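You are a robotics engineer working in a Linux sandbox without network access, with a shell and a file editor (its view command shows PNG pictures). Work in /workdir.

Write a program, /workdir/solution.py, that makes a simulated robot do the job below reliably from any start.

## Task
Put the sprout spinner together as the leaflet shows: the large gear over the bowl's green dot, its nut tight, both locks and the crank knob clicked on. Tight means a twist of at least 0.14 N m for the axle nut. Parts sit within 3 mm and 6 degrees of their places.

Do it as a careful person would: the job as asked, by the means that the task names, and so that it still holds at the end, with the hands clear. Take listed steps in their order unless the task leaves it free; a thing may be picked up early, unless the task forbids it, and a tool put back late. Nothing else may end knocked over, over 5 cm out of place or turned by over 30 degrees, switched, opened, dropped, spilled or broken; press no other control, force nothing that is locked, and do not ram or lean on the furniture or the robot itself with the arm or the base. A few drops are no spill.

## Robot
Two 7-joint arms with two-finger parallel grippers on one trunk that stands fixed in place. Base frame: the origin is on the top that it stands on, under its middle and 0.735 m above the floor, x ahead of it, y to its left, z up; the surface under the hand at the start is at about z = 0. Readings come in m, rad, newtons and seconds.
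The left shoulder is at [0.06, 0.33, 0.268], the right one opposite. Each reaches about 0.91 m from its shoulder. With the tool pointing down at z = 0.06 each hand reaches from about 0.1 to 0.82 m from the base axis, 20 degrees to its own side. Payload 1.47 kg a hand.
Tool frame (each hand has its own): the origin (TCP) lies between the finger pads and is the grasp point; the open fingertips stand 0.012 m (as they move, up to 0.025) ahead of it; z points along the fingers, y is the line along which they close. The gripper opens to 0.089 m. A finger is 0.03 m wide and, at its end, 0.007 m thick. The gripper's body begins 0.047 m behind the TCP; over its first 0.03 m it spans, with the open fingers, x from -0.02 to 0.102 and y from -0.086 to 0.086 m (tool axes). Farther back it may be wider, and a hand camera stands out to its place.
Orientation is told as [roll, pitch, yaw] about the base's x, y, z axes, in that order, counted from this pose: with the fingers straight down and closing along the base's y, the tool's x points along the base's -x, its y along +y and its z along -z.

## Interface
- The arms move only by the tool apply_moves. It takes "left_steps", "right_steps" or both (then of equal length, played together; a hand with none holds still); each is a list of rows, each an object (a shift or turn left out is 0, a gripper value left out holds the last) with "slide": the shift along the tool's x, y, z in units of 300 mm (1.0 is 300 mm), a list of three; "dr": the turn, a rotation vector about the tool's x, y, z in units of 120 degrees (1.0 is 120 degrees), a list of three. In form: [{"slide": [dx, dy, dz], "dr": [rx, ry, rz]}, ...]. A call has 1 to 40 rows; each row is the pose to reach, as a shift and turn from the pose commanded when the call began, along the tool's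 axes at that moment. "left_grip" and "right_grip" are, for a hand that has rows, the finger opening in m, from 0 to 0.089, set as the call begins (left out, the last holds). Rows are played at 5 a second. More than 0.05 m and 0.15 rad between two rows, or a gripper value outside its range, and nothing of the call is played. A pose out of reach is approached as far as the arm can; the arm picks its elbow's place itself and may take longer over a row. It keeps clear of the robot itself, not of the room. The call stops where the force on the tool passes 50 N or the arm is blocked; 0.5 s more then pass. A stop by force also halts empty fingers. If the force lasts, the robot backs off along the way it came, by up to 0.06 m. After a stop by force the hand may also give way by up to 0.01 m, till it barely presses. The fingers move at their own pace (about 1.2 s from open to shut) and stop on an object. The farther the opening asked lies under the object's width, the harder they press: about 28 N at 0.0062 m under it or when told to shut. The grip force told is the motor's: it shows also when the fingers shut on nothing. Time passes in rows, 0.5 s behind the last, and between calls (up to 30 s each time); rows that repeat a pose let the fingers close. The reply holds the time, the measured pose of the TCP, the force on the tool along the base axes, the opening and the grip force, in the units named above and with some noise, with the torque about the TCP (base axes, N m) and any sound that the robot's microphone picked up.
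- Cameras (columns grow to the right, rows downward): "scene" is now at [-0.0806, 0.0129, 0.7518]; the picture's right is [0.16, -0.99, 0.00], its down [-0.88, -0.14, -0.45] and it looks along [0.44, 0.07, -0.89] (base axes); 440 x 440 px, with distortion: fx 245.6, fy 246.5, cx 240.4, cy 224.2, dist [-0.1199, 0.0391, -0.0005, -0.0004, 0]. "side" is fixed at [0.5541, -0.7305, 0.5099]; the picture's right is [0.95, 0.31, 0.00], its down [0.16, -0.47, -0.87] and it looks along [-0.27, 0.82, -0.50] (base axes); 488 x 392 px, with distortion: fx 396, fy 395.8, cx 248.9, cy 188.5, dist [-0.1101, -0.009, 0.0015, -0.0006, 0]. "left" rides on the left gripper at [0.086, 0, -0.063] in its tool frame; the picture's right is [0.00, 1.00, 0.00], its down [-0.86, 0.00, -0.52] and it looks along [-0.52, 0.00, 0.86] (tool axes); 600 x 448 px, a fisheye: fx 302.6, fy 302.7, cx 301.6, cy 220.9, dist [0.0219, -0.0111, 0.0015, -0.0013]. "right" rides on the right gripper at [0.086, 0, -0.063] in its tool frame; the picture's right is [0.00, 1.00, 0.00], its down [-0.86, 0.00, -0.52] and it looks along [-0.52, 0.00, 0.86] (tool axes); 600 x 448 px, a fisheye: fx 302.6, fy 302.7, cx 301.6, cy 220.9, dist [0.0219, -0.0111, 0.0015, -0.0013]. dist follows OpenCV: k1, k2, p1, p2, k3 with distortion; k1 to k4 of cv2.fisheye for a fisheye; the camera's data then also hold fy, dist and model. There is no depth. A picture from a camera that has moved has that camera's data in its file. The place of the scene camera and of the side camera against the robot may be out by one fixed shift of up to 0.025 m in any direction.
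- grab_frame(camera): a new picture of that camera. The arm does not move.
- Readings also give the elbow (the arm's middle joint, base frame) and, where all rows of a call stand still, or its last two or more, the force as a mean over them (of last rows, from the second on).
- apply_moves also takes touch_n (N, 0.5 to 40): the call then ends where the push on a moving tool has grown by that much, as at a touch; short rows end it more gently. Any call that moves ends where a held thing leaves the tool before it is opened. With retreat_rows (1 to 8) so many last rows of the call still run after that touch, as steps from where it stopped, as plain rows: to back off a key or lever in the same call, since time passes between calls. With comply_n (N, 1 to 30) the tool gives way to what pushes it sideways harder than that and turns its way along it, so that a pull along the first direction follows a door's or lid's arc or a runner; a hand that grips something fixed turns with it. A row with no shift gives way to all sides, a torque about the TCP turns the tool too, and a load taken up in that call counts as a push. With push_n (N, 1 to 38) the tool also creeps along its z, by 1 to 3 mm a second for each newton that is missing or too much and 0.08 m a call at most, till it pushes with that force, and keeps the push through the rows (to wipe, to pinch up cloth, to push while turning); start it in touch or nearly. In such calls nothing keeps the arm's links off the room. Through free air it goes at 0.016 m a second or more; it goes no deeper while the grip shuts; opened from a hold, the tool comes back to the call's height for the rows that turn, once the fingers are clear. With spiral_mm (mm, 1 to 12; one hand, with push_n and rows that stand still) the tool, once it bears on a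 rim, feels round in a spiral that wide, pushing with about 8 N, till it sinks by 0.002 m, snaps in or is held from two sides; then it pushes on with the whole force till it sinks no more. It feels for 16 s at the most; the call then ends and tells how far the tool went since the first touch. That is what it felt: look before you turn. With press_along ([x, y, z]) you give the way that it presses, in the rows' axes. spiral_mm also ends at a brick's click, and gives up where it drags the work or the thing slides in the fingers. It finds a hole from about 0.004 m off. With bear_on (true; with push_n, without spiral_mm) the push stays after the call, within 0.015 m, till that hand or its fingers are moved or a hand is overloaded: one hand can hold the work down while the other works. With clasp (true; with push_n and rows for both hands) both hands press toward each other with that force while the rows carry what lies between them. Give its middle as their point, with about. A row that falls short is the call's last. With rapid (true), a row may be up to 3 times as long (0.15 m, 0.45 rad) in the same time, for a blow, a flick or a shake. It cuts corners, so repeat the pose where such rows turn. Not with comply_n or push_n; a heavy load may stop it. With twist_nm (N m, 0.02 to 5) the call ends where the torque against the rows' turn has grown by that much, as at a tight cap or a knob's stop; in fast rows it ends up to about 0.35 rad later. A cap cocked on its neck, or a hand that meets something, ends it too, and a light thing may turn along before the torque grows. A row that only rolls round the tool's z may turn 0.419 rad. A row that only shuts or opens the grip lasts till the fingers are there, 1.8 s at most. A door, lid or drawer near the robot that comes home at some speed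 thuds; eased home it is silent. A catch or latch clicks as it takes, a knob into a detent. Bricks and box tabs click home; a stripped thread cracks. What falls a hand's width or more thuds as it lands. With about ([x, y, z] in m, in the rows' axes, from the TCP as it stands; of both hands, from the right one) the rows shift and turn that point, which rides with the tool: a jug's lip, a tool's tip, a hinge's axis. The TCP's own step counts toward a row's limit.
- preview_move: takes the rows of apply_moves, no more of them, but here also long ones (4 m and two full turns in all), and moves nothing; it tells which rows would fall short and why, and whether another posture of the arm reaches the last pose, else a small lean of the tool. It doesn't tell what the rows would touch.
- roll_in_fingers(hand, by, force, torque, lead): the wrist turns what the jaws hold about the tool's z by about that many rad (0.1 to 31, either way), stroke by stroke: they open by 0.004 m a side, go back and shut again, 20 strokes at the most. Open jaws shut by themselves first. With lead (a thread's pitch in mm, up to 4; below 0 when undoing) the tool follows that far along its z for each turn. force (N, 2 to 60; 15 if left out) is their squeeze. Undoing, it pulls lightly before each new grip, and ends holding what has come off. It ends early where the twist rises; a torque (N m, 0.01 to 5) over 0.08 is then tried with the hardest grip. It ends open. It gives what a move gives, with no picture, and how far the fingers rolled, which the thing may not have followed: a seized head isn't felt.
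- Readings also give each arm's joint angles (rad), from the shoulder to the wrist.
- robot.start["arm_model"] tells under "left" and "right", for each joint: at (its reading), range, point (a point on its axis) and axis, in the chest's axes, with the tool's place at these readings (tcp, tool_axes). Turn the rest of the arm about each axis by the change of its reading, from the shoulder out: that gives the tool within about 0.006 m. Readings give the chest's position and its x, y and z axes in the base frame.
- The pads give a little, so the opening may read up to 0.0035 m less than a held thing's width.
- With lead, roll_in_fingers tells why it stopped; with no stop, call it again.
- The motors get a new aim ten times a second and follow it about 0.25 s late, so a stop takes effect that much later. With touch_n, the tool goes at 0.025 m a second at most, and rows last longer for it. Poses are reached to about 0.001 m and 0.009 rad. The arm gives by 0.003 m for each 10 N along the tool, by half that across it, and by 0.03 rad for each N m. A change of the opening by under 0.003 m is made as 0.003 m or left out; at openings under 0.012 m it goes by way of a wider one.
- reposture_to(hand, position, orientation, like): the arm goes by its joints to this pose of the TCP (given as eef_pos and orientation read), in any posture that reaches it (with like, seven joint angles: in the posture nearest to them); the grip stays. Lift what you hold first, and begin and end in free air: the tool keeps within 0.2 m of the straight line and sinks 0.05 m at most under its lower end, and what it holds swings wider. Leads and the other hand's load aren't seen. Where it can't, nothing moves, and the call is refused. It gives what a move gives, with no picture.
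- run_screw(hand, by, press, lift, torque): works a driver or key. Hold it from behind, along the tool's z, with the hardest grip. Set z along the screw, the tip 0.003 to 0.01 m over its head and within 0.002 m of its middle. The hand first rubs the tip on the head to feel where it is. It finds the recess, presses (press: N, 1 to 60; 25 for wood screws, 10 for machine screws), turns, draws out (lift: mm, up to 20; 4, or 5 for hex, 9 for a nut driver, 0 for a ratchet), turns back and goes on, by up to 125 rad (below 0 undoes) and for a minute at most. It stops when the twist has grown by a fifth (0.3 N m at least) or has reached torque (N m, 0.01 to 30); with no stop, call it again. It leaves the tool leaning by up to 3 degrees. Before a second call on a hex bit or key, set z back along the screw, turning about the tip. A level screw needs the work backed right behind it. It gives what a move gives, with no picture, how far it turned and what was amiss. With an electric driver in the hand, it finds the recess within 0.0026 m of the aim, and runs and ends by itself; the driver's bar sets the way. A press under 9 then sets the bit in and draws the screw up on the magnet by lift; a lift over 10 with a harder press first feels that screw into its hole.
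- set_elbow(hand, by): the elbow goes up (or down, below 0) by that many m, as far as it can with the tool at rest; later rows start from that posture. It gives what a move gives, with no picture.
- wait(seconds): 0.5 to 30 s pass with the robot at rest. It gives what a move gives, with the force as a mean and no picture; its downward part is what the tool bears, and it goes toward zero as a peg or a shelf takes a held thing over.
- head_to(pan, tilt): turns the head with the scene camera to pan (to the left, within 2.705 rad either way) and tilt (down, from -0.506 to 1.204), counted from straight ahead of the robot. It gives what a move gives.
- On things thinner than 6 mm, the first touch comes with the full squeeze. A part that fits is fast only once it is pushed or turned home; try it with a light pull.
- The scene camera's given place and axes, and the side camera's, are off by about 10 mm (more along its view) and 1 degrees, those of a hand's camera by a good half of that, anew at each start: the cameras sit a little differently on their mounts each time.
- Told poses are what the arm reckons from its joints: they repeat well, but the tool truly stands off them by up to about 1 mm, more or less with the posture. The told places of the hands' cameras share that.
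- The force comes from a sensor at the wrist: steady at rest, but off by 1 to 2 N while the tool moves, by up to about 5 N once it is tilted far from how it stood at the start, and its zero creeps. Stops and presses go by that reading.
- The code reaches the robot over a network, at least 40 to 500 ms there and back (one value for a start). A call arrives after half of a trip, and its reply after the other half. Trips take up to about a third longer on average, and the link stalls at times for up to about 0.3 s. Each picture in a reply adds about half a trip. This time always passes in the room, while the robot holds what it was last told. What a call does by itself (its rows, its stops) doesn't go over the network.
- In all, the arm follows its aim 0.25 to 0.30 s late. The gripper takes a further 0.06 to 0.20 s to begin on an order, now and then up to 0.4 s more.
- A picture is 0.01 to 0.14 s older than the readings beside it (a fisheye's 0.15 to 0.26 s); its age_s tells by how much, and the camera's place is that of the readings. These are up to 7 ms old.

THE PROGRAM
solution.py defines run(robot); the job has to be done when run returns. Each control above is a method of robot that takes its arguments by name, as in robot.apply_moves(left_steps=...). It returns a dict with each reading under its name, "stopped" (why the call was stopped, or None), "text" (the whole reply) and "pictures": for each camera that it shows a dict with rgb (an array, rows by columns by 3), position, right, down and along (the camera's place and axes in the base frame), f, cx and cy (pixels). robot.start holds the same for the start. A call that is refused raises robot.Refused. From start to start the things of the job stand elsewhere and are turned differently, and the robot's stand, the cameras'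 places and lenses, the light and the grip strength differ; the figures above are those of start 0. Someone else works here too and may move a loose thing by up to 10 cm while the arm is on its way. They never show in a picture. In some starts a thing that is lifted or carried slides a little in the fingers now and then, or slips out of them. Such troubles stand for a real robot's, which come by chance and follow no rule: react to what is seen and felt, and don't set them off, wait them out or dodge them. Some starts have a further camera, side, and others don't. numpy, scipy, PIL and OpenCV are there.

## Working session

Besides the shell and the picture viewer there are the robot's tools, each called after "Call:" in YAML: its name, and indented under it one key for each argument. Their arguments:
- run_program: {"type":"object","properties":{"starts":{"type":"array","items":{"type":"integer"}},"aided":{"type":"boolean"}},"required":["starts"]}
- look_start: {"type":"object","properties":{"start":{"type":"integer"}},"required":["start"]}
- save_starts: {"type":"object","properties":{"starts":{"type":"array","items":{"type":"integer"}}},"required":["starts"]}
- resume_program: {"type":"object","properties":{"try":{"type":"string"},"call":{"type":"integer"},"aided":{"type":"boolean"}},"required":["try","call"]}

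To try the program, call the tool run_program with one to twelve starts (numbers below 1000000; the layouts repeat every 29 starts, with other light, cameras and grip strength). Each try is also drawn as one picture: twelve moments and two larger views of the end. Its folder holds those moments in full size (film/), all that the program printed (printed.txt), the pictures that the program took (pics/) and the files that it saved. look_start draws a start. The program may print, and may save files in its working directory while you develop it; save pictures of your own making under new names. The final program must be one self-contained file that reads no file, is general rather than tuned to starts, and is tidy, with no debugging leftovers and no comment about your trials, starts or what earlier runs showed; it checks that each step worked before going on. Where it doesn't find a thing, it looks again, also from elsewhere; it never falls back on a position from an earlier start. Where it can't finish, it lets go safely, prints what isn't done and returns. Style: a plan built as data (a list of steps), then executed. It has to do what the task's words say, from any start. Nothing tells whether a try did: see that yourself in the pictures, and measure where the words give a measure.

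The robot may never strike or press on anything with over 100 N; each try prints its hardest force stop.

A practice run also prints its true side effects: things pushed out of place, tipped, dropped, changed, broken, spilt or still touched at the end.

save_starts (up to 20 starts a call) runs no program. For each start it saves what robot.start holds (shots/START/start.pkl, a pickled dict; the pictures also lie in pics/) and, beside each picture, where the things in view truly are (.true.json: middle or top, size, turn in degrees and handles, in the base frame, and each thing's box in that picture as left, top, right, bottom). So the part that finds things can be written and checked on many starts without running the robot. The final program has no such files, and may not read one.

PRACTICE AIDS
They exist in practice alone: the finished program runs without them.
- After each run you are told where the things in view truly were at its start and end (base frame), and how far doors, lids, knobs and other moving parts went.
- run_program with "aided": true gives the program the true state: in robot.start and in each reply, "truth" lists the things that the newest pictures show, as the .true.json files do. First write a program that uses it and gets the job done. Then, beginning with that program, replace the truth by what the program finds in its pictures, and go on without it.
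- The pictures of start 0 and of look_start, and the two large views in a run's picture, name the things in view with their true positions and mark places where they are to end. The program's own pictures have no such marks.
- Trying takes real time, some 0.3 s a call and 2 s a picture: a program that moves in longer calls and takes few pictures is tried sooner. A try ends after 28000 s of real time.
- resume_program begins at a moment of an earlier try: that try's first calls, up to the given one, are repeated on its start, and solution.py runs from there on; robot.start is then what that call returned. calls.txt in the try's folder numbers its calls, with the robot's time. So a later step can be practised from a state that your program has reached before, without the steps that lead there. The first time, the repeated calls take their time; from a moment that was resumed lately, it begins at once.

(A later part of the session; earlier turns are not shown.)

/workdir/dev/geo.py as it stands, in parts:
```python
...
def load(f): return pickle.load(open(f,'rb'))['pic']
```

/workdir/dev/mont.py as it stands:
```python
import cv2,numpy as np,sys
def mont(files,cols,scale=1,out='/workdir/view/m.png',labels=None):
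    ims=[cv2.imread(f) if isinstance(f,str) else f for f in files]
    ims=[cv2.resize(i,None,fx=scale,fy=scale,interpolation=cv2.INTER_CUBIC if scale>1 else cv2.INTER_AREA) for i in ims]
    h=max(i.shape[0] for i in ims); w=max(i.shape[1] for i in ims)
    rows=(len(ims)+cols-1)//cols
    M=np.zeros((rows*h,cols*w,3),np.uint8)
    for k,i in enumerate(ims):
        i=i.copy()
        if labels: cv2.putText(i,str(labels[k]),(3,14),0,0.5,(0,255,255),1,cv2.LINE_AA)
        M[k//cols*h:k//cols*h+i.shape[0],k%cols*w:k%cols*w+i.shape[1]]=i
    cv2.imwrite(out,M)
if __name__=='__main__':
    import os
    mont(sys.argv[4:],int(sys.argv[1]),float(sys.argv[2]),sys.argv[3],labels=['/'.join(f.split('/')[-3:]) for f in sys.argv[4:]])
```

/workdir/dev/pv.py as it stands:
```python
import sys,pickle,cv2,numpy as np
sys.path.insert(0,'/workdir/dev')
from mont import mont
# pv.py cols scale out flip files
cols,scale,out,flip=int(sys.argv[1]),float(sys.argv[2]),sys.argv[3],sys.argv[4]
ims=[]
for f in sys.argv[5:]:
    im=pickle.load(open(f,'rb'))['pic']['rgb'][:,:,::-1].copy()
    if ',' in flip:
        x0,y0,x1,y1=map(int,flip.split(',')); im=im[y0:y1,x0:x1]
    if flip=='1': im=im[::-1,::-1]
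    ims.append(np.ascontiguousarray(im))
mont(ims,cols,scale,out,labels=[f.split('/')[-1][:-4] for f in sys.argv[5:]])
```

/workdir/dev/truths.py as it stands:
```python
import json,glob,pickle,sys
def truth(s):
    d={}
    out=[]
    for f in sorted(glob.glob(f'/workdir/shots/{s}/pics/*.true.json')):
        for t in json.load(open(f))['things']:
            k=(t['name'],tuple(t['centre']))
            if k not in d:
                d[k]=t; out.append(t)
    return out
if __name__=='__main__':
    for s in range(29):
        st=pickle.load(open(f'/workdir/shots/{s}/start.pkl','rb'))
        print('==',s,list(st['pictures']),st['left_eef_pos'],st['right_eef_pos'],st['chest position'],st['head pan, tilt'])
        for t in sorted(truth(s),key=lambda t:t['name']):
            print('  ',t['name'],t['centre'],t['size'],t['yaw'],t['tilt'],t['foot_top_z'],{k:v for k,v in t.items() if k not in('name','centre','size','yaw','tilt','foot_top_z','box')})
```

```bash
cd /workdir; cat dev/e14.py dev/e12.py dev/e10.py dev/e7.py; python3 dev/truths.py | head -40; python3 - <<'E'
import pickle
s=pickle.load(open('shots/0/start.pkl','rb'))
for k,v in s.items():
    if k not in('pictures',): print(k,str(v)[:1500])
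E
```

```text
def run(robot):
    x = Y(robot); r = math.radians; Z = np.array([0, 0, 1.])
    up = np.array([-0.669, -0.743, 0]); c = np.array([0.2068, -0.2325, 0.0195]) + 0.008 * up
    R = rpy(0, r(-20), r(-132)); off = np.array([0.004, 0, 0.0235])
    x.pick('right', 'knob', c - R @ off, R, 0.04); x.truth('knob')
    R = rpy(0, r(-20), r(-180)); c = np.array([0.36, -0.2, 0.0195])
    x.lower('right', 'knob', c - R @ off, R, above=0.02, touch=3); x.leave('right', 'knob', 0.04); x.truth('knob')
    R = rpy(0, r(-20), 0)
    x.fly('right', c, R)
    q = x.call('grab_frame', camera='scene'); k = [t for t in q['truth'] if 'knob' in t['name']][0]; print(k)
    c = np.array([0.36, k['centre'][1] + .0005, 0.0195])
    x.pick('right', 'knob2', c - R @ off, R, 0.04); x.truth('knob')
    P = np.array([0.2475, 0.0865, 0]) + 0.025 * np.array([math.cos(r(-121)), math.sin(r(-121)), 0])
    R = rpy(0, r(70), r(59 - 180)); c = P + Z * (0.102 + 0.030) + np.array([0.002, -0.0015, 0])
    x.lower('right', 'knob2', c - R @ off, R, above=0.025, under=0.002, touch=3); x.truth('knob', 'large')
    x.push('right', 2, 10, spiral_mm=5, press_along=list(R.T @ -Z)); x.truth('knob', 'large'); x.snap('right', 'knob_spiral')
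    for f in (12, 16, 20, 25):
        x.push('right', 8, f, press_along=list(R.T @ -Z)); x.truth('knob', 'large')
    x.snap('right', 'knob_pushed')
    x.leave('right', 'knob2', 0.035); x.truth('knob', 'bowl', 'large')
def run(robot):
    x = Y(robot); r = math.radians
    for k in range(3):
        q = x.call('roll_in_fingers', hand='right', by=25, lead=1.0, torque=0.18); x.show('right', q); x.truth('nut', 'bowl', 'large', 'lid')
        x.snap('right', f'nut_rolled{k}')
        if q['stopped']: break
    x.leave('right', 'nut', 0.04)
def run(robot):
    x = Y(robot); r = math.radians
    BL = np.array([.2931, .0731, 0]); BR = np.array([.294, .0742, 0]); Z = np.array([0, 0, 1.])
    EX = np.array([math.cos(r(-105)), math.sin(r(-105)), 0]); EY = np.cross(Z, EX)
    A = BR - 0.0478 * EY
    x.go('right', A + Z * 0.145, down(r(-15)))
    x.go('right', A + Z * 0.107, down(r(-15)), step=0.002, hold=0, touch_n=3)
    x.truth('gear'); x.snap('right', 'lgear_touch')
    x.push('right', 8, 3); x.truth('gear', 'disc')
    for k in range(2):
        q = x.call('apply_moves', right_steps=[{'dr': [0, 0, (i + 1) * 1 / 120]} for i in range(10)], push_n=3); x.show('right', q); x.truth('gear', 'disc')
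    x.snap('right', 'lgear_pushed')
    x.leave('right', 'lgear', 0.088); x.truth('gear', 'disc', 'bowl')
    x.pick('right', 'nut', [0.327, -0.3765, 0.014 + 0.025], down(r(-13)), 0.04)
    x.truth('nut')
    x.lower('right', 'nut', A + Z * (0.1055 + 0.039), down(r(-15)), above=0.025, under=0.002, touch=3)
    x.truth('nut', 'bowl')
    x.push('right', 8, 3); x.truth('nut')
    for k in range(2):
        q = x.call('roll_in_fingers', hand='right', by=3.14, lead=1.0, torque=0.18); x.show('right', q); x.truth('nut', 'bowl', 'large')
    x.snap('right', 'nut_rolled')
def run(robot):
    x = Y(robot); r = math.radians
    BL = np.array([.2931, .0731, 0]); BR = np.array([.294, .0739, 0]); Z = np.array([0, 0, 1.])
    EX = np.array([math.cos(r(-105)), math.sin(r(-105)), 0])
    x.push('right', 8, 6); x.truth('lid', 'bowl'); x.snap('right', 'lid_push1')
    x.push('right', 8, 12); x.truth('lid', 'bowl'); x.snap('right', 'lid_push2')
    x.leave('right', 'lid', 0.035); x.truth('lid', 'disc', 'bowl')
    for i, yaw in enumerate((-105, -15)):
        x.fly('right', BR + Z * .24, down(r(yaw)))
        x.look('right', BR + Z * .09, 0.17, rpy(0, 0.3, r(yaw)), f'lidon_{i}')
    x.pick('right', 'lock', [0.2125, -0.2835, 0.01 + 0.004 + 0.025], down(r(-90)), 0.035)
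    x.lower('right', 'lock', BR + 0.092 * EX + Z * (0.0885 + 0.029), down(r(-15)), above=0.025, under=0.002, touch=4)
    x.truth('lock', 'bowl', 'lid')
    for f in (6, 12, 18, 25):
        x.push('right', 8, f); x.truth('lock', 'bowl', 'lid')
    x.snap('right', 'lock_pushed')
    x.leave('right', 'lock', 0.035); x.truth('lock', 'bowl', 'lid')
== 0 ['scene', 'right', 'left', 'side'] [0.4067, 0.4652, 0.2788] [0.391, 0.0225, 0.3628] [-0.0001, 0.0, 0.268] [0.162, 1.108]
   axle nut [0.326, -0.377, 0.013] [0.025, 0.025, 0.026] -43.0 0 [0.0, 0.026] {}
   black crank knob [0.208, -0.236, 0.02] [0.019, 0.019, 0.044] -7.0 90 [0.01, 0.029] {}
   drive disc [0.438, 0.525, 0.033] [0.134, 0.134, 0.046] -84.0 0 [0.01, 0.056] {}
   large gear [0.198, -0.144, 0.021] [0.074, 0.074, 0.021] -102.0 0 [0.01, 0.031] {}
   lid lock [0.165, 0.459, 0.01] [0.018, 0.018, 0.02] -115.0 0 [0.0, 0.02] {}
   lid lock [0.212, -0.284, 0.02] [0.018, 0.018, 0.02] 116.0 0 [0.01, 0.03] {}
   small gear [0.304, 0.23, 0.01] [0.029, 0.028, 0.019] 129.0 0 [0.0, 0.019] {}
   spinner basket [0.29, 0.355, 0.04] [0.134, 0.134, 0.06] 76.0 0 [0.01, 0.07] {}
   spinner bowl [0.293, 0.073, 0.052] [0.206, 0.158, 0.103] -105.0 0 [0.0, 0.103] {}
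   spinner lid [0.385, -0.193, 0.024] [0.206, 0.158, 0.029] -92.0 0 [0.01, 0.039] {}
   spinner parts board [0.34, 0.4, 0.005] [0.27, 0.3, 0.01] -90.0 0 [0.0, 0.01] {}
   spinner parts board [0.325, -0.211, 0.005] [0.27, 0.3, 0.01] -92.0 0 [0.0, 0.01] {}
   sprout spinner leaflet [0.615, 0.069, 0.133] [0.42, 0.193, 0.265] -91.0 0 [0.0, 0.265] {}
== 1 ['scene', 'right', 'left', 'side'] [0.367, 0.1368, 0.3528] [0.423, -0.1885, 0.2729] [0.0, -0.0, 0.268] [-0.173, 1.018]
   axle nut [0.22, -0.383, 0.023] [0.025, 0.025, 0.026] 100.0 0 [0.01, 0.036] {}
   black crank knob [0.283, -0.414, 0.02] [0.019, 0.019, 0.044] 147.0 90 [0.01, 0.029] {}
   drive disc [0.463, 0.287, 0.033] [0.134, 0.134, 0.046] -40.0 0 [0.01, 0.056] {}
   large gear [0.236, -0.296, 0.021] [0.074, 0.074, 0.021] 68.0 0 [0.01, 0.031] {}
   lid lock [0.346, 0.299, 0.02] [0.018, 0.018, 0.02] -11.0 0 [0.01, 0.03] {}
   lid lock [0.296, -0.586, 0.01] [0.018, 0.018, 0.02] 60.0 0 [0.0, 0.02] {}
   small gear [0.336, 0.05, 0.01] [0.029, 0.028, 0.019] -148.0 0 [0.0, 0.019] {}
   spinner basket [0.222, 0.097, 0.04] [0.134, 0.134, 0.06] -12.0 0 [0.01, 0.07] {}
   spinner bowl [0.292, -0.126, 0.052] [0.206, 0.158, 0.103] -89.0 0 [0.0, 0.103] {}
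   spinner lid [0.489, -0.428, 0.024] [0.206, 0.158, 0.029] -171.0 6 [-0.002, 0.05] {}
   spinner parts board [0.344, 0.2, 0.005] [0.27, 0.3, 0.01] -90.0 0 [0.0, 0.01] {}
   spinner parts board [0.337, -0.409, 0.005] [0.27, 0.3, 0.01] -93.0 0 [0.0, 0.01] {}
   sprout spinner leaflet [0.619, -0.103, 0.133] [0.42, 0.193, 0.265] -93.0 0 [0.0, 0.265] {}
== 2 ['scene', 'right', 'left', 'side'] [0.3232, 0.3311, 0.3591] [0.4625, -0.0204, 0.3526] [-0.0001, 0.0002, 0.2679] [0.126, 1.201]
   axle nut [0.385, -0.403, 0.013] [0.025, 0.025, 0.026] 62.0 180 [0.0, 0.026] {}
   black crank knob [0.46, -0.011, 0.01] [0.019, 0.019, 0.044] -151.0 90 [0.0, 0.019] {}
   drive disc [0.427, 0.496, 0.033] [0.134, 0.134, 0.046] -34.0 0 [0.01, 0.056] {}
   large gear [0.163, -0.153, 0.016] [0.074, 0.074, 0.021] -76.0 9 [-0.001, 0.034] {}
   lid lock [0.167, 0.2, 0.01] [0.018, 0.018, 0.02] -51.0 0 [0.0, 0.02] {}
   lid lock [0.172, -0.255, 0.01] [0.018, 0.018, 0.02] -120.0 0 [0.0, 0.02] {}
   small gear [0.464, 0.192, 0.01] [0.029, 0.028, 0.019] 134.0 0 [0.0, 0.019] {}
   spinner basket [0.237, 0.348, 0.04] [0.134, 0.134, 0.06] -101.0 0 [0.01, 0.07] {}
   spinner bowl [0.312, 0.094, 0.052] [0.206, 0.158, 0.103] -83.0 0 [0.0, 0.103] {}
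   spinner lid [0.376, -0.166, 0.024] [0.206, 0.158, 0.029] -72.0 0 [0.01, 0.039] {}
   spinner parts board [0.312, 0.395, 0.005] [0.27, 0.3, 0.01] -101.0 0 [0.0, 0.01] {}
stopped None
text time: 0.0
left_eef_pos: [0.4067, 0.4652, 0.2788]
left_orientation: [0.0, 0.0, 0.0]
left_contact_force: [0.0, 0.0, 0.0]
left_moment: [0.0, 0.0, 0.0]
left_finger_gap: 0.0888
left_grasp_force: 0.0
left_joint angles: [-0.637, -0.367, 0.229, 2.25, 0.086, 1.251, 2.693]
left_elbow: [0.0209, 0.286, 0.5599]
right_eef_pos: [0.391, 0.0225, 0.3628]
right_orientation: [0.0, 0.0, 0.0]
right_contact_force: [0.0, 0.0, 0.0]
right_moment: [0.0, 0.0, 0.0]
right_finger_gap: 0.0888
right_grasp_force: 0.0
right_joint angles: [0.707, 0.026, 0.112, 1.625, -0.003, 1.492, -2.323]
right_elbow: [0.1023, -0.2869, 0.56]
chest position: [-0.0001, 0.0, 0.268]
chest axes: [[1.0, 0.0004, 0.0], [-0.0004, 1.0, 0.0], [0.0, 0.0, 1.0]]
head pan, tilt: [0.162, 1.108]
time 0.0
left_eef_pos [0.4067, 0.4652, 0.2788]
left_orientation [0.0, 0.0, 0.0]
left_contact_force [0.0, 0.0, 0.0]
left_moment [0.0, 0.0, 0.0]
left_finger_gap 0.0888
left_grasp_force 0.0
left_joint angles [-0.637, -0.367, 0.229, 2.25, 0.086, 1.251, 2.693]
left_elbow [0.0209, 0.286, 0.5599]
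right_eef_pos [0.391, 0.0225, 0.3628]
right_orientation [0.0, 0.0, 0.0]
right_contact_force [0.0, 0.0, 0.0]
right_moment [0.0, 0.0, 0.0]
right_finger_gap 0.0888
right_grasp_force 0.0
right_joint angles [0.707, 0.026, 0.112, 1.625, -0.003, 1.492, -2.323]
right_elbow [0.1023, -0.2869, 0.56]
chest position [-0.0001, 0.0, 0.268]
chest axes [[1.0, 0.0004, 0.0], [-0.0004, 1.0, 0.0], [0.0, 0.0, 1.0]]
head pan, tilt [0.162, 1.108]
arm_model {'left': {'at': [-0.6367, -0.36739, 0.22934, 2.24955, 0.08587, 1.25192, 2.69234], 'range': [[-3.05433, 3.05433], [-2.02458, 2.05949], [-3.05433, 3.05433], [-0.05236, 3.15905], [-3.05433, 3.05433], [-1.65806, 3.10669], [-3.05433, 3.05433]], 'point': [[0.06, 0.33, 0.0], [0.06, 0.33, 0.0], [-0.0246, 0.2674, 0.2735], [0.0209, 0.2862, 0.2918], [0.3385, 0.432, 0.2577], [0.3385, 0.432, 0.2577], [0.4069, 0.465, 0.1607]], 'axis': [[0.0, 0.0, -1.0], [-0.5946, 0.804, 0.0], [0.2888, 0.2135, -0.9333], [-0.4085, 0.9091, 0.0816], [-0.8552, -0.4125, 0.3137], [-0.4343, 0.9007, 0.0002], [0.0003, -0.0001, 1.0]], 'slides': [False, False, False, False, False, False, False], 'tcp': [0.4069, 0.465, 0.0109], 'tool_axes': [[-1.0, -0.0001, 0.0003], [-0.0001, 1.0, 0.0001], [-0.0003, 0.0001, -1.0]]}, 'right': {'at': [0.70756, 0.02548, 0.11118, 1.6249, -0.00297, 1.49208, -2.32303], 'range': [[-3.05433, 3.05433], [-2.02458, 2.05949], [-3.05433, 3.05433], [-0.05236, 3.15905], [-3.05433, 3.05433], [-1.65806, 3.10669], [-3.05433, 3.05433]], 'point': [[0.06, -0.33, 0.0], [0.06, -0.33, 0.0], [0.0657, -0.3251, 0.2929], [0.1015, -0.2868, 0.2916], [0.3391, -0.0331, 0.3417], [0.3391, -0.0331, 0.3417], [0.391, 0.0223, 0.2446]], 'axis': [[0.0, 0.0, 1.0], [-0.65, 0.76, 0.0], [0.0194, 0.0166, 0.9997], [-0.7302, 0.6832, 0.0028], [0.6809, 0.728, -0.0793], [-0.7304, 0.6831, -0.0001], [-0.0003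, -0.0005, -1.0]], 'slides': [False, False, False, False, False, False, False], 'tcp': [0.391, 0.0223, 0.0949], 'tool_axes': [[-1.0Traceback (most recent call last):
  File "/workdir/dev/truths.py", line 16, in <module>
    print('  ',t['name'],t['centre'],t['size'],t['yaw'],t['tilt'],t['foot_top_z'],{k:v for k,v in t.items() if k not in('name','centre','size','yaw','tilt','foot_top_z','box')})
    ~~~~~^^^^^^^^^^^^^^^^^^^^^^^^^^^^^^^^^^^^^^^^^^^^^^^^^^^^^^^^^^^^^^^^^^^^^^^^^^^^^^^^^^^^^^^^^^^^^^^^^^^^^^^^^^^^^^^^^^^^^^^^^^^^^^^^^^^^^^^^^^^^^^^^^^^^^^^^^^^^^^^^^^^^^^^^
BrokenPipeError: [Errno 32] Broken pipe
```

View /workdir/view/s0.png

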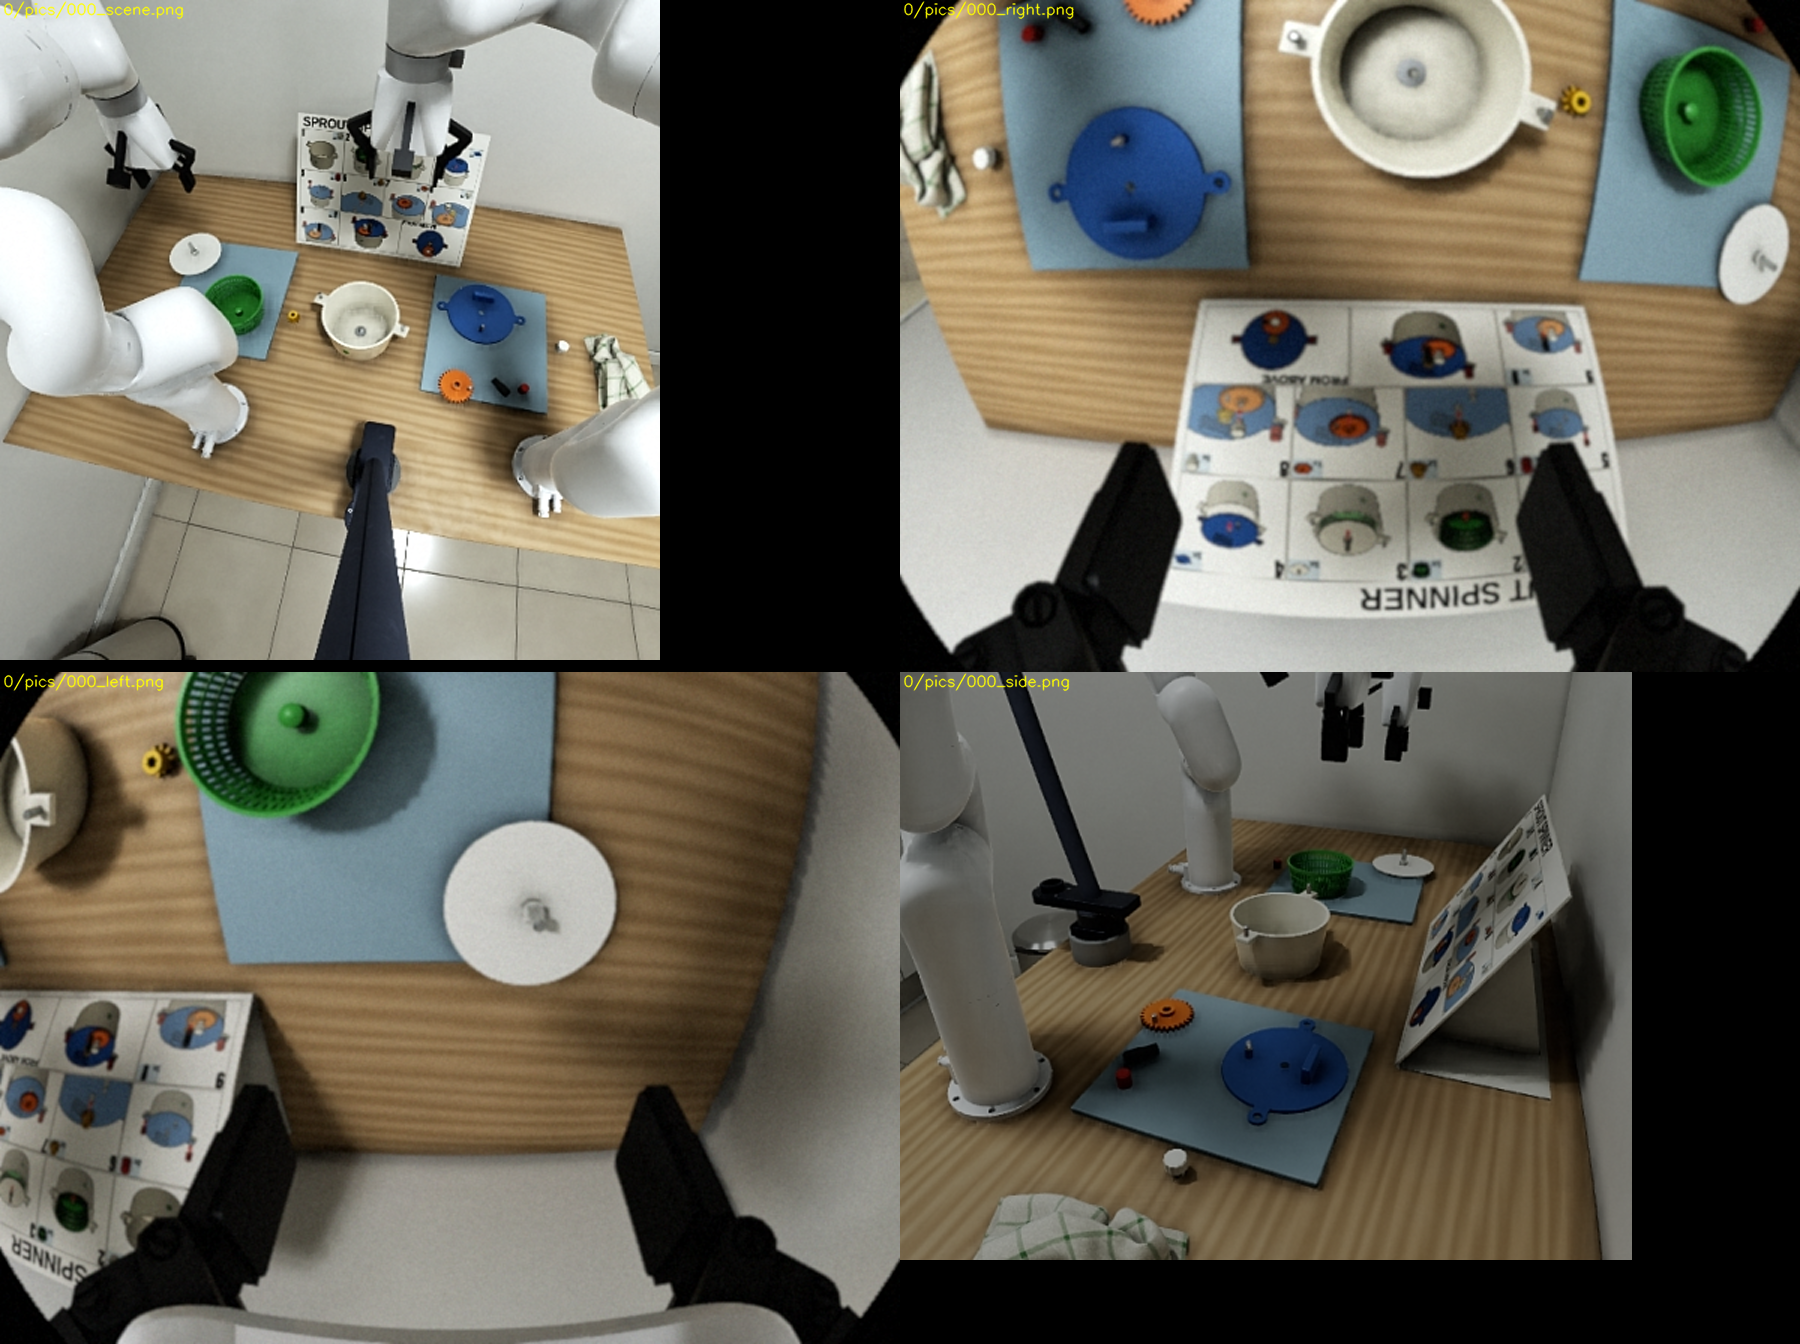

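View /workdir/view/scenes.png

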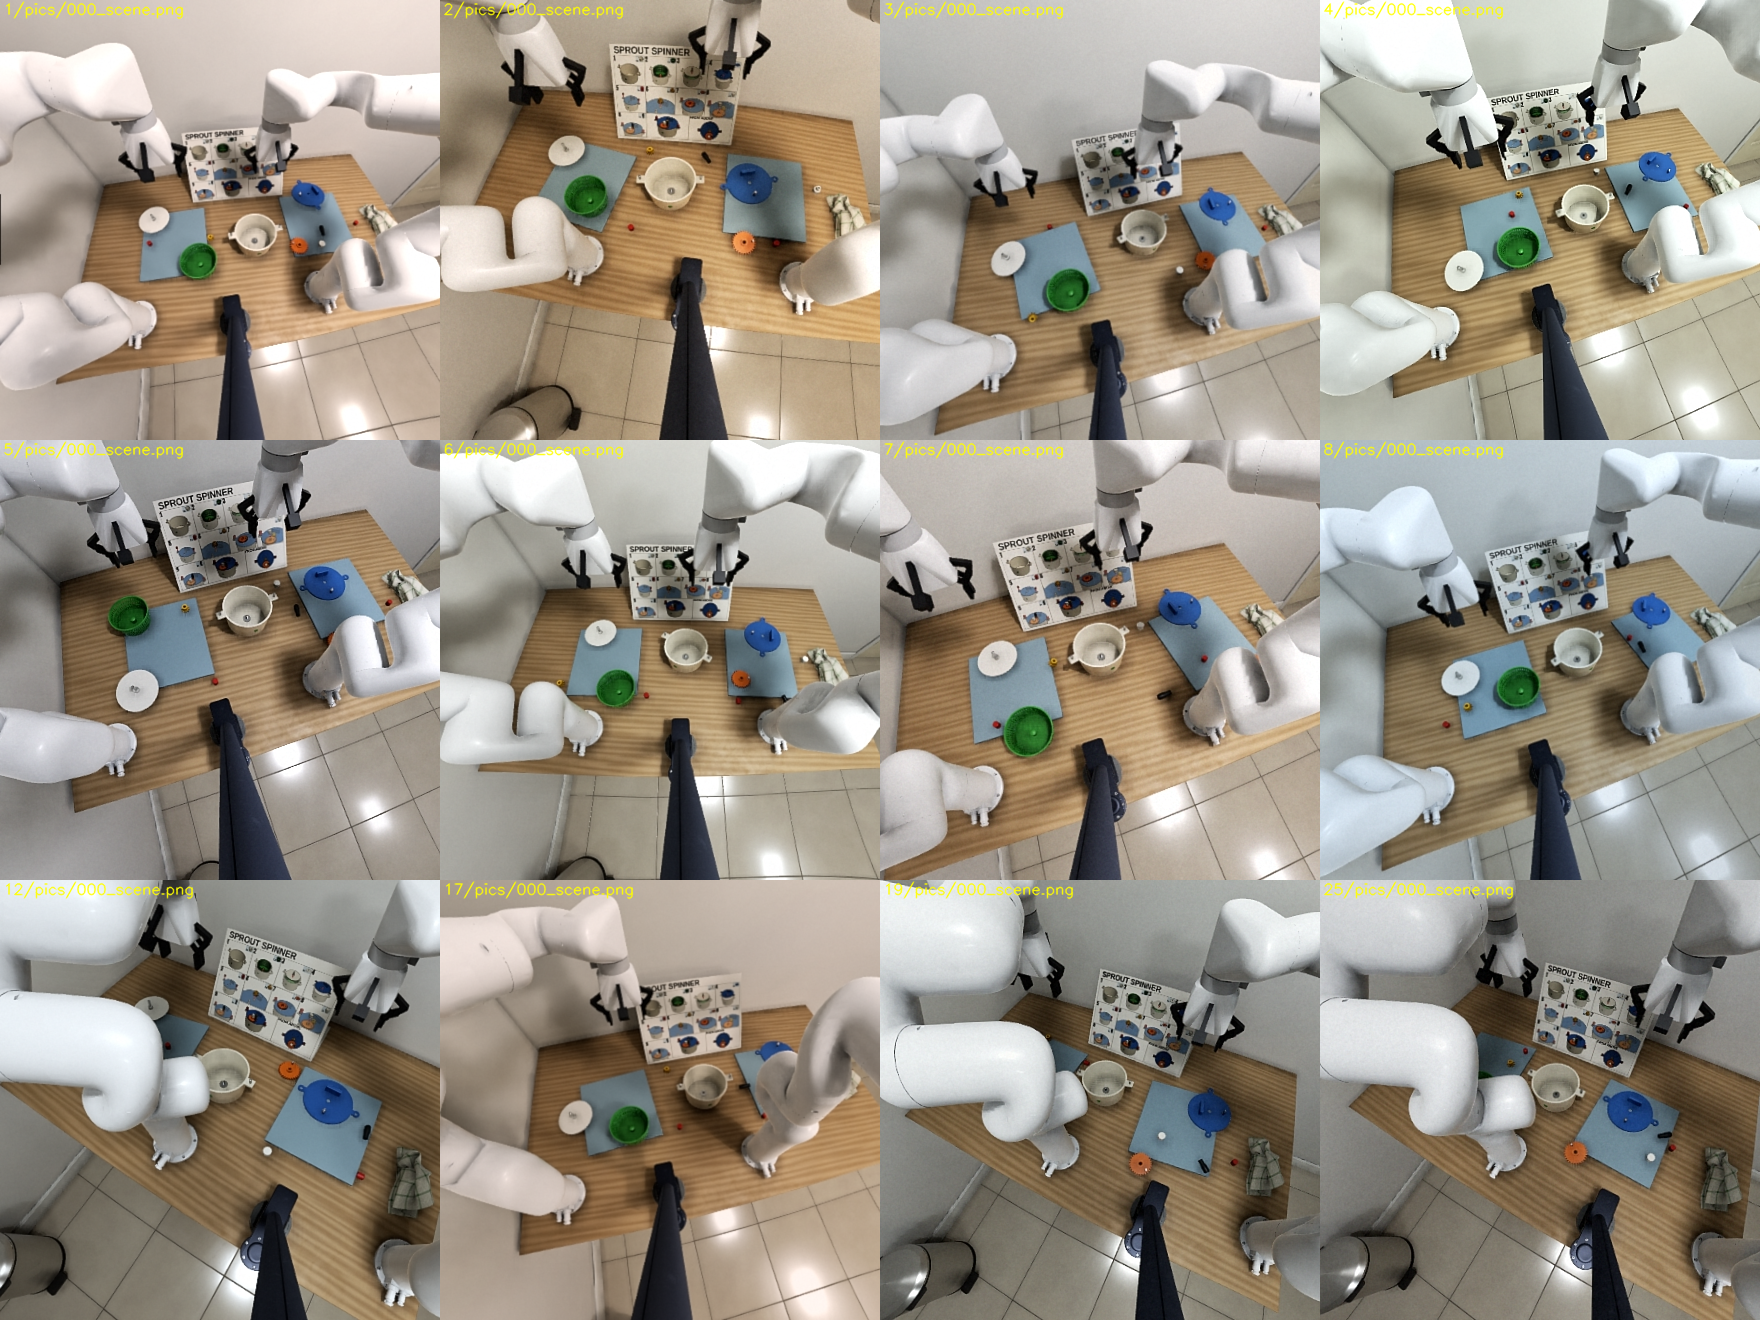

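```bash
cd /workdir; ls runs/004_start0 runs/006_start0 runs/008_start0 runs/009_start0 runs/01[0-6]_start0 | grep -a 'pkl\|:' | tr '\n' ' '; python3 - <<'E'
import sys; sys.path.insert(0,'dev')
from truths import truth
import numpy as np
ab={'axle nut':'nut','black crank knob':'knob','drive disc':'disc','large gear':'LG','lid lock':'lock','small gear':'sg','spinner basket':'bask','spinner bowl':'bowl','spinner lid':'lid'}
for s in range(29):
    o=[]
    for t in sorted(truth(s),key=lambda t:t['name']):
        if t['name'] in ab and 'size' in t:
            c=t['centre']; r=min(np.hypot(c[0]-.06,c[1]-.33),np.hypot(c[0]-.06,c[1]+.33))
            o.append(f"{ab[t['name']]}({c[0]*1000:.0f},{c[1]*1000:.0f}"+(f" t{t['tilt']}" if t['tilt'] and not(t['tilt']==90 and 'knob' in t['name']) else '')+(f" R{r*1000:.0f}" if r<.22 else '')+")")
    print(s,' '.join(o))
E
```

```text
runs/004_start0: basket_0.pkl basket_1.pkl basket_2.pkl bowl_0.pkl bowl_1.pkl bowl_2.pkl bowl_3.pkl disc_0.pkl disc_1.pkl disc_2.pkl disc_3.pkl knob_0.pkl knob_1.pkl knob_2.pkl lgear_0.pkl lgear_1.pkl lgear_2.pkl lid_0.pkl lid_1.pkl lid_2.pkl lid_3.pkl lock_0.pkl lock_1.pkl lock_2.pkl nut_0.pkl nut_1.pkl nut_2.pkl sgear_0.pkl sgear_1.pkl runs/006_start0: basket_a.pkl basket_b.pkl basket_c.pkl basket_d.pkl basket_e.pkl basket_held.pkl basket_level.pkl basket_pre.pkl basket_up.pkl disc_a.pkl disc_b.pkl disc_c.pkl disc_d.pkl disc_e.pkl disc_held.pkl disc_level.pkl disc_pre.pkl disc_up.pkl lbowl_0.pkl lbowl_1.pkl lbowl_2.pkl lbowl_3.pkl lbowl_4.pkl lgear_a.pkl lgear_b.pkl lgear_c.pkl lgear_d.pkl lgear_e.pkl lgear_held.pkl lgear_level.pkl lgear_pre.pkl lgear_up.pkl lid_a.pkl lid_b.pkl lid_c.pkl lid_d.pkl lid_e.pkl lid_held.pkl lid_level.pkl lid_pre.pkl lid_up.pkl lock_a.pkl lock_b.pkl lock_c.pkl lock_d.pkl lock_e.pkl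 lock_held.pkl lock_level.pkl lock_pre.pkl lock_up.pkl nut_a.pkl nut_b.pkl nut_c.pkl nut_d.pkl nut_e.pkl nut_held.pkl nut_level.pkl nut_pre.pkl nut_up.pkl sgear_a.pkl sgear_b.pkl sgear_c.pkl sgear_d.pkl sgear_e.pkl sgear_held.pkl sgear_level.pkl sgear_pre.pkl sgear_up.pkl runs/008_start0: basket_after.pkl basket_held.pkl basket_over.pkl basket_pre.pkl basket_touch.pkl disc_after.pkl disc_held.pkl disc_over.pkl disc_pre.pkl disc_touch.pkl lid_held.pkl lid_over.pkl lid_pre.pkl lid_touch.pkl runs/009_start0: lid_after.pkl lid_push1.pkl lid_push2.pkl lidon_0.pkl lidon_1.pkl lock_after.pkl lock_held.pkl lock_over.pkl lock_pre.pkl lock_pushed.pkl lock_touch.pkl runs/010_start0: lock_after.pkl lock_held.pkl lock_over.pkl lock_pre.pkl lock_pushed.pkl lock_touch.pkl runs/011_start0: lgear_held.pkl lgear_over.pkl lgear_pre.pkl lgear_pushed.pkl lgear_touch.pkl sgear_after.pkl sgear_held.pkl sgear_over.pkl sgear_pre.pkl sgear_pushed.pkl sgear_touch.pkl runs/012_start0: lgear_after.pkl lgear_pushed.pkl lgear_touch.pkl nut_held.pkl nut_over.pkl nut_pre.pkl nut_rolled.pkl nut_touch.pkl runs/013_start0: nut_held.pkl nut_over.pkl nut_pre.pkl nut_rolled.pkl nut_rolled2.pkl nut_touch.pkl runs/014_start0: nut_after.pkl nut_rolled0.pkl runs/015_start0: runs/016_start0: knob2_held.pkl knob2_pre.pkl knob_after.pkl knob_held.pkl knob_over.pkl knob_pre.pkl knob_touch.pkl 0 nut(326,-377) knob(208,-236 R175) disc(438,525) LG(198,-144) lock(165,459 R166) lock(212,-284 R159) sg(304,230) bask(290,355) bowl(293,73) lid(385,-193)
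1 nut(220,-383 R169) knob(283,-414) disc(463,287) LG(236,-296 R179) lock(346,299) lock(296,-586) sg(336,50) bask(222,97) bowl(292,-126) lid(489,-428 t6)
2 nut(385,-403 t180) knob(460,-11) disc(427,496) LG(163,-153 t9 R205) lock(167,200 R168) lock(172,-255 R135) sg(464,192) bask(237,348 R178) bowl(312,94) lid(376,-166)
3 nut(190,-296 R134) knob(190,-556) disc(378,291 t9) LG(205,-404 t14 R163) lock(485,130) lock(275,-712) sg(149,209 t44 R150) bask(197,78) bowl(348,-209) lid(427,-571)
4 nut(461,-328) knob(344,-412) disc(215,229 t7 R185) LG(143,-463 t8 R157) lock(368,32) lock(210,-589) sg(444,-11) bask(220,33) bowl(294,-213) lid(421,-586)
5 nut(442,-321) knob(318,-350) disc(201,233 R171) LG(162,-433 t9 R145) lock(156,-6) lock(249,-699) sg(441,22) bask(451,204) bowl(341,-171) lid(400,-500)
6 nut(321,-508) knob(151,-388 t104 R108) disc(453,335) LG(240,-230 R206) lock(179,122) lock(155,-210 t90 R153) sg(225,458 R209) bask(188,220 R169) bowl(340,-23) lid(438,-354)
7 nut(415,-261) knob(157,-241 R132) disc(451,232) LG(154,-562 t11) lock(222,257 R178) lock(224,-410 R182) sg(373,56 t29) bask(164,156 t7 R203) bowl(346,-99) lid(450,-429)
8 nut(169,-534) knob(286,-455) disc(387,193) LG(112,-468 t8 R147) lock(238,264 R190) lock(337,-430) sg(271,185) bask(264,6) bowl(323,-214) lid(438,-591)
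9 nut(162,-496 R195) knob(227,-632) disc(457,200) LG(177,-398 t12 R135) lock(222,252 R180) lock(320,-644) sg(157,28) bask(297,4) bowl(293,-228) lid(400,-500)
10 nut(158,-264 R118) knob(424,-188) disc(494,206 t8) LG(158,-481 t10 R180) lock(277,374) lock(222,-248 R182) sg(185,346 R126) bask(231,174) bowl(293,-86) lid(403,-391)
11 nut(380,-377) knob(123,-169 R173) disc(499,496 t9) LG(139,-109 t8) lock(198,234 R168) lock(203,-270 R155) sg(468,264 t25) bask(206,470 R202) bowl(348,83) lid(381,-166)
12 nut(159,90) knob(355,-138) disc(437,724) LG(448,154) lock(321,552) lock(227,-165 t87) sg(181,665) bask(186,525) bowl(291,311) lid(400,0)
13 nut(221,-278 R169) knob(439,-460) disc(477,218) LG(326,-581 t9) lock(216,316 R157) lock(170,-238 R143) sg(310,33) bask(147,143 t6 R206) bowl(328,-111) lid(369,-341)
14 nut(376,-349) knob(133,-500 R185) disc(462,156) LG(132,-575 t9) lock(299,209) lock(208,-391 R160) sg(414,-51) bask(250,38) bowl(283,-200) lid(415,-606)
15 nut(361,-561) knob(184,-236 R156) disc(391,306) LG(164,-435 t10 R148) lock(343,98) lock(226,-557) sg(426,49) bask(174,146 t9 R216) bowl(285,-92) lid(368,-364)
16 nut(365,-489 t180) knob(228,-433 R197) disc(260,407 R214) LG(129,-205 t11 R143) lock(403,171 t87) lock(194,-354 R136) sg(187,79) bask(190,235 R161) bowl(331,6) lid(363,-279)
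17 nut(166,-463 R170) knob(318,-368 t104) disc(330,293 t7) LG(245,-522) lock(210,-81) lock(181,-396 R138) sg(467,-84) bask(234,85) bowl(327,-202) lid(442,-577)
18 nut(233,-507) knob(208,-580) disc(372,294) LG(202,-304 R144) lock(136,248 R112) lock(432,-222) sg(425,158) bask(186,137) bowl(314,-88) lid(419,-467)
19 nut(236,44) knob(198,-113) disc(356,735 t9) LG(127,74 t9) lock(421,429 t87) lock(254,-207) sg(474,653) bask(160,527 t9) bowl(335,299) lid(404,-84)
20 nut(223,-641) knob(262,-294 R205) disc(428,241) LG(204,-510) lock(446,122) lock(155,-579 t90) sg(179,-106) bask(224,61) bowl(322,-156) lid(415,-546)
21 nut(253,-472) knob(232,-267 R183) disc(464,231) LG(164,-443 t9 R154) lock(300,306) lock(204,-576) sg(381,90) bask(200,151) bowl(341,-114) lid(400,-400)
22 nut(171,-503 R206) knob(221,-678) disc(438,206) LG(256,-574) lock(279,260 t134) lock(345,-352) sg(351,41) bask(169,2) bowl(317,-214) lid(487,-548)
23 nut(451,-270) knob(197,-503) disc(357,208) LG(168,-393 t13 R125) lock(430,-104) lock(155,-607 t90) sg(352,39) bask(148,175 t10 R178) bowl(318,-195) lid(396,-535)
24 nut(259,-439) knob(261,-336 R201) disc(206,446 t8 R186) LG(208,-251 R168) lock(483,226 t90) lock(301,-449) sg(414,366) bask(184,195 R183) bowl(272,-30) lid(378,-307)
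25 nut(239,-78) knob(336,-99) disc(309,750 t7) LG(155,135 t12 R217) lock(433,490) lock(309,-136) sg(355,508) bask(187,526) bowl(316,289) lid(374,33)
26 nut(263,-399 R214) knob(309,-130) disc(376,518 t9) LG(405,-96) lock(420,304) lock(240,-57) sg(209,555) bask(229,299 R172) bowl(290,107) lid(409,-248)
27 nut(207,-468 R202) knob(171,-271 R126) disc(463,276) LG(187,-366 t15 R132) lock(353,252) lock(393,-246) sg(384,63 t25) bask(160,145 t8 R210) bowl(341,-83) lid(378,-404)
28 nut(205,-327 R145) knob(377,-51) disc(395,526 t9) LG(217,-135) lock(504,410) lock(220,-287 R166) sg(277,232 t25) bask(166,470 t8 R176) bowl(311,91) lid(392,-208)
```

```bash
cd /workdir; d=runs/004_start0; python3 dev/pv.py 4 0.8 view/m.png 0 $d/bowl_0.pkl $d/bowl_2.pkl $d/lid_0.pkl $d/lid_2.pkl $d/lgear_0.pkl $d/lgear_2.pkl $d/knob_0.pkl $d/knob_2.pkl $d/nut_0.pkl $d/nut_2.pkl $(ls $d/lock*_[02].pkl | head -2) $(ls $d/sgear*_[02].pkl $d/disc_0.pkl $d/basket_0.pkl| head -4)
```

```text
(no output)
```

View /workdir/view/m.png

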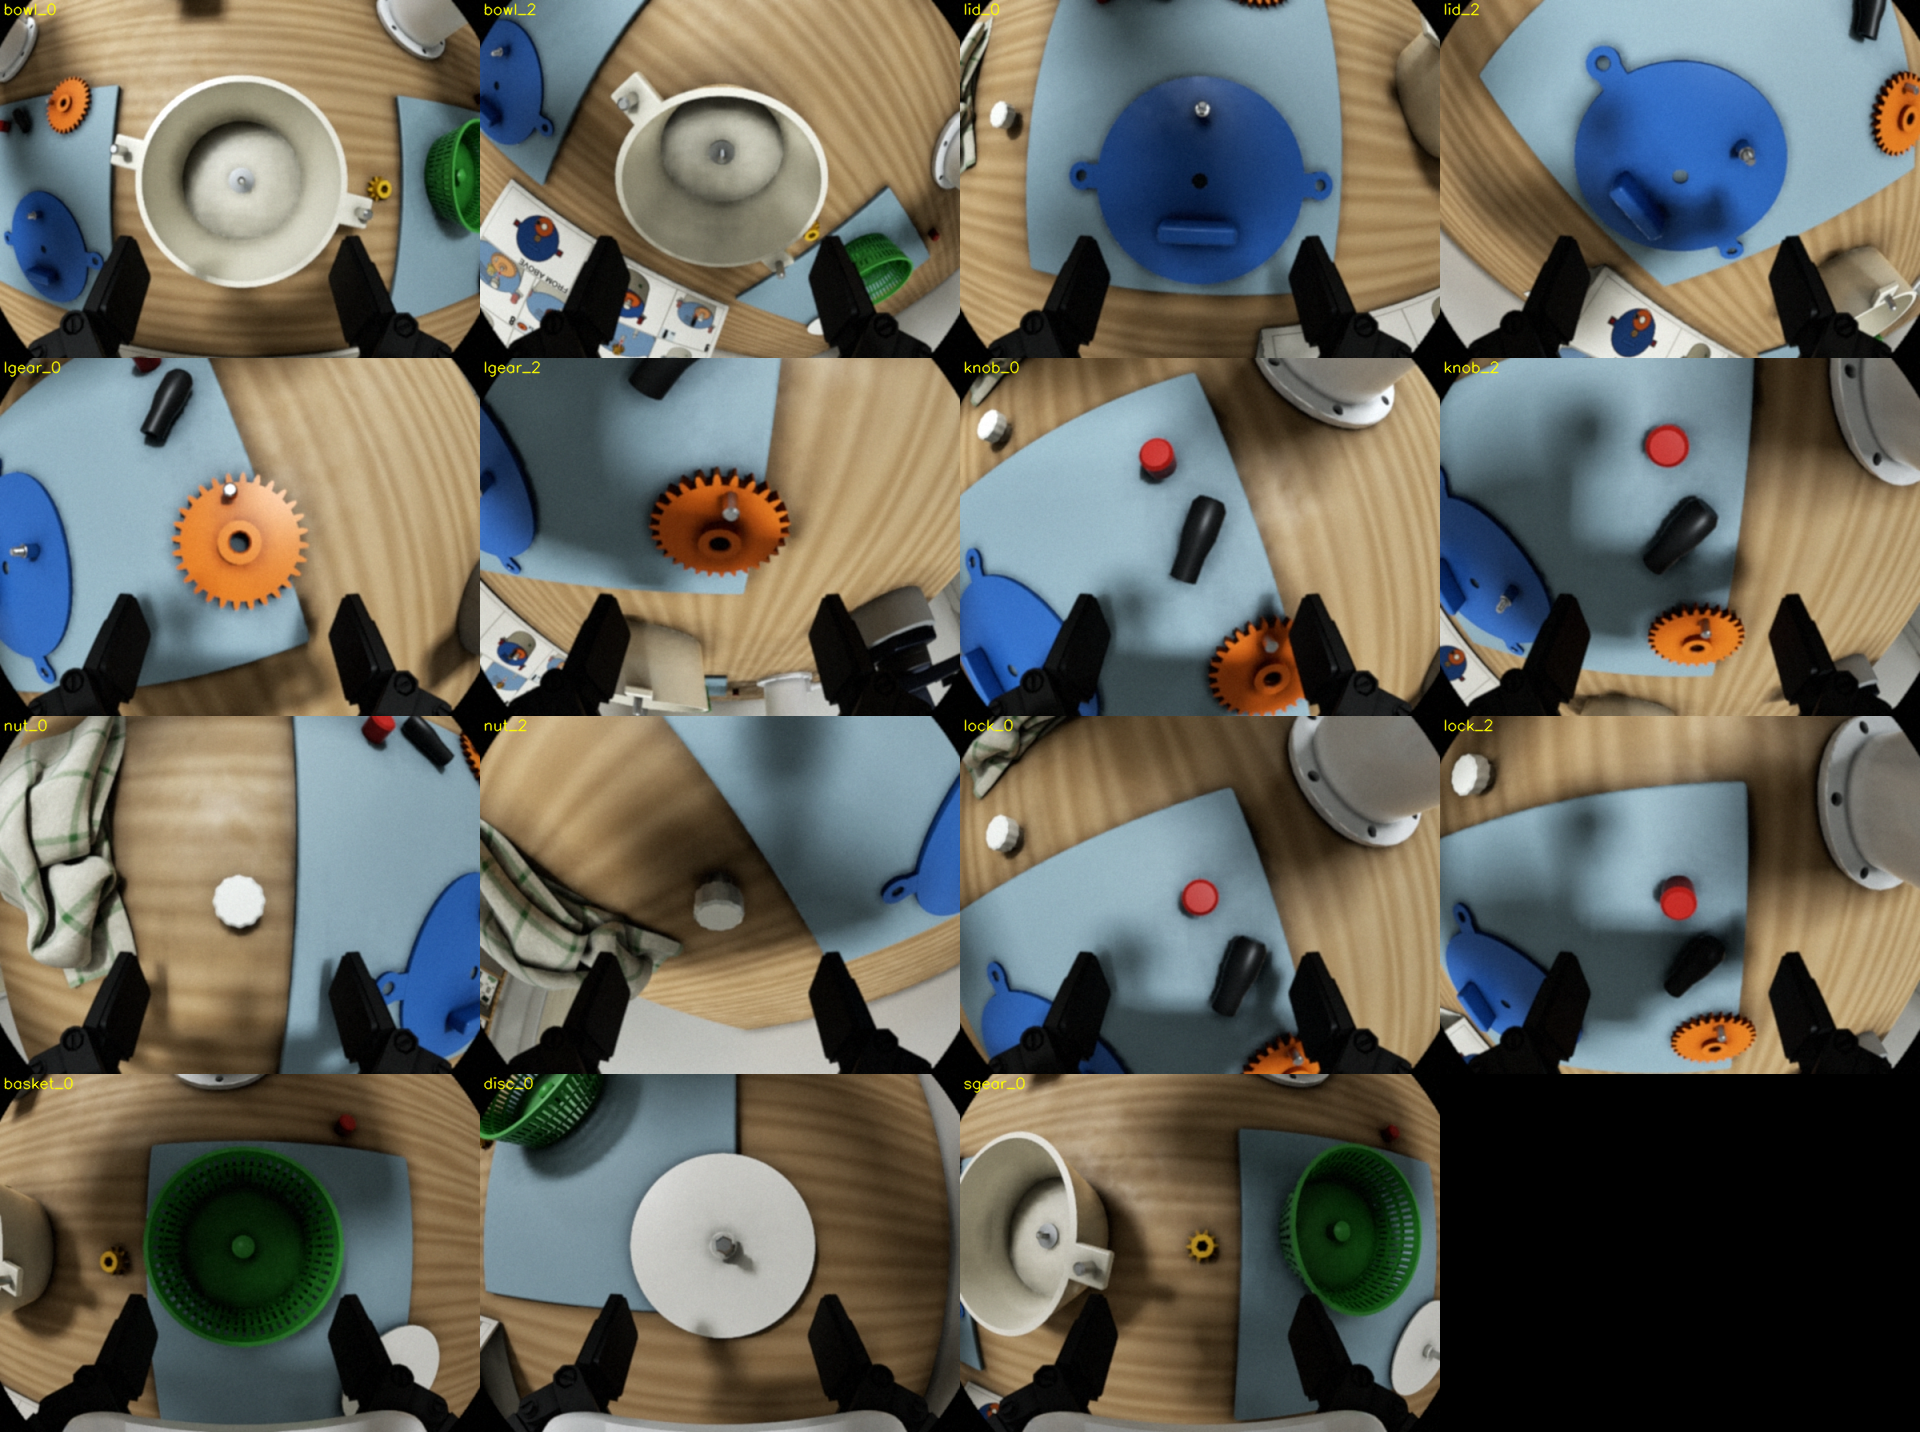

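```bash
cd /workdir; r=runs; python3 dev/pv.py 4 0.8 view/m.png 0 $r/008_start0/basket_{held,over}.pkl $r/008_start0/disc_{held,over}.pkl $r/008_start0/lid_{held,over}.pkl $r/009_start0/lidon_0.pkl $r/010_start0/lock_over.pkl $r/011_start0/sgear_{over,after}.pkl $r/011_start0/lgear_over.pkl $r/012_start0/lgear_after.pkl $r/013_start0/nut_over.pkl $r/014_start0/nut_after.pkl $r/016_start0/knob2_{pre,held}.pkl
```

```text
(no output)
```

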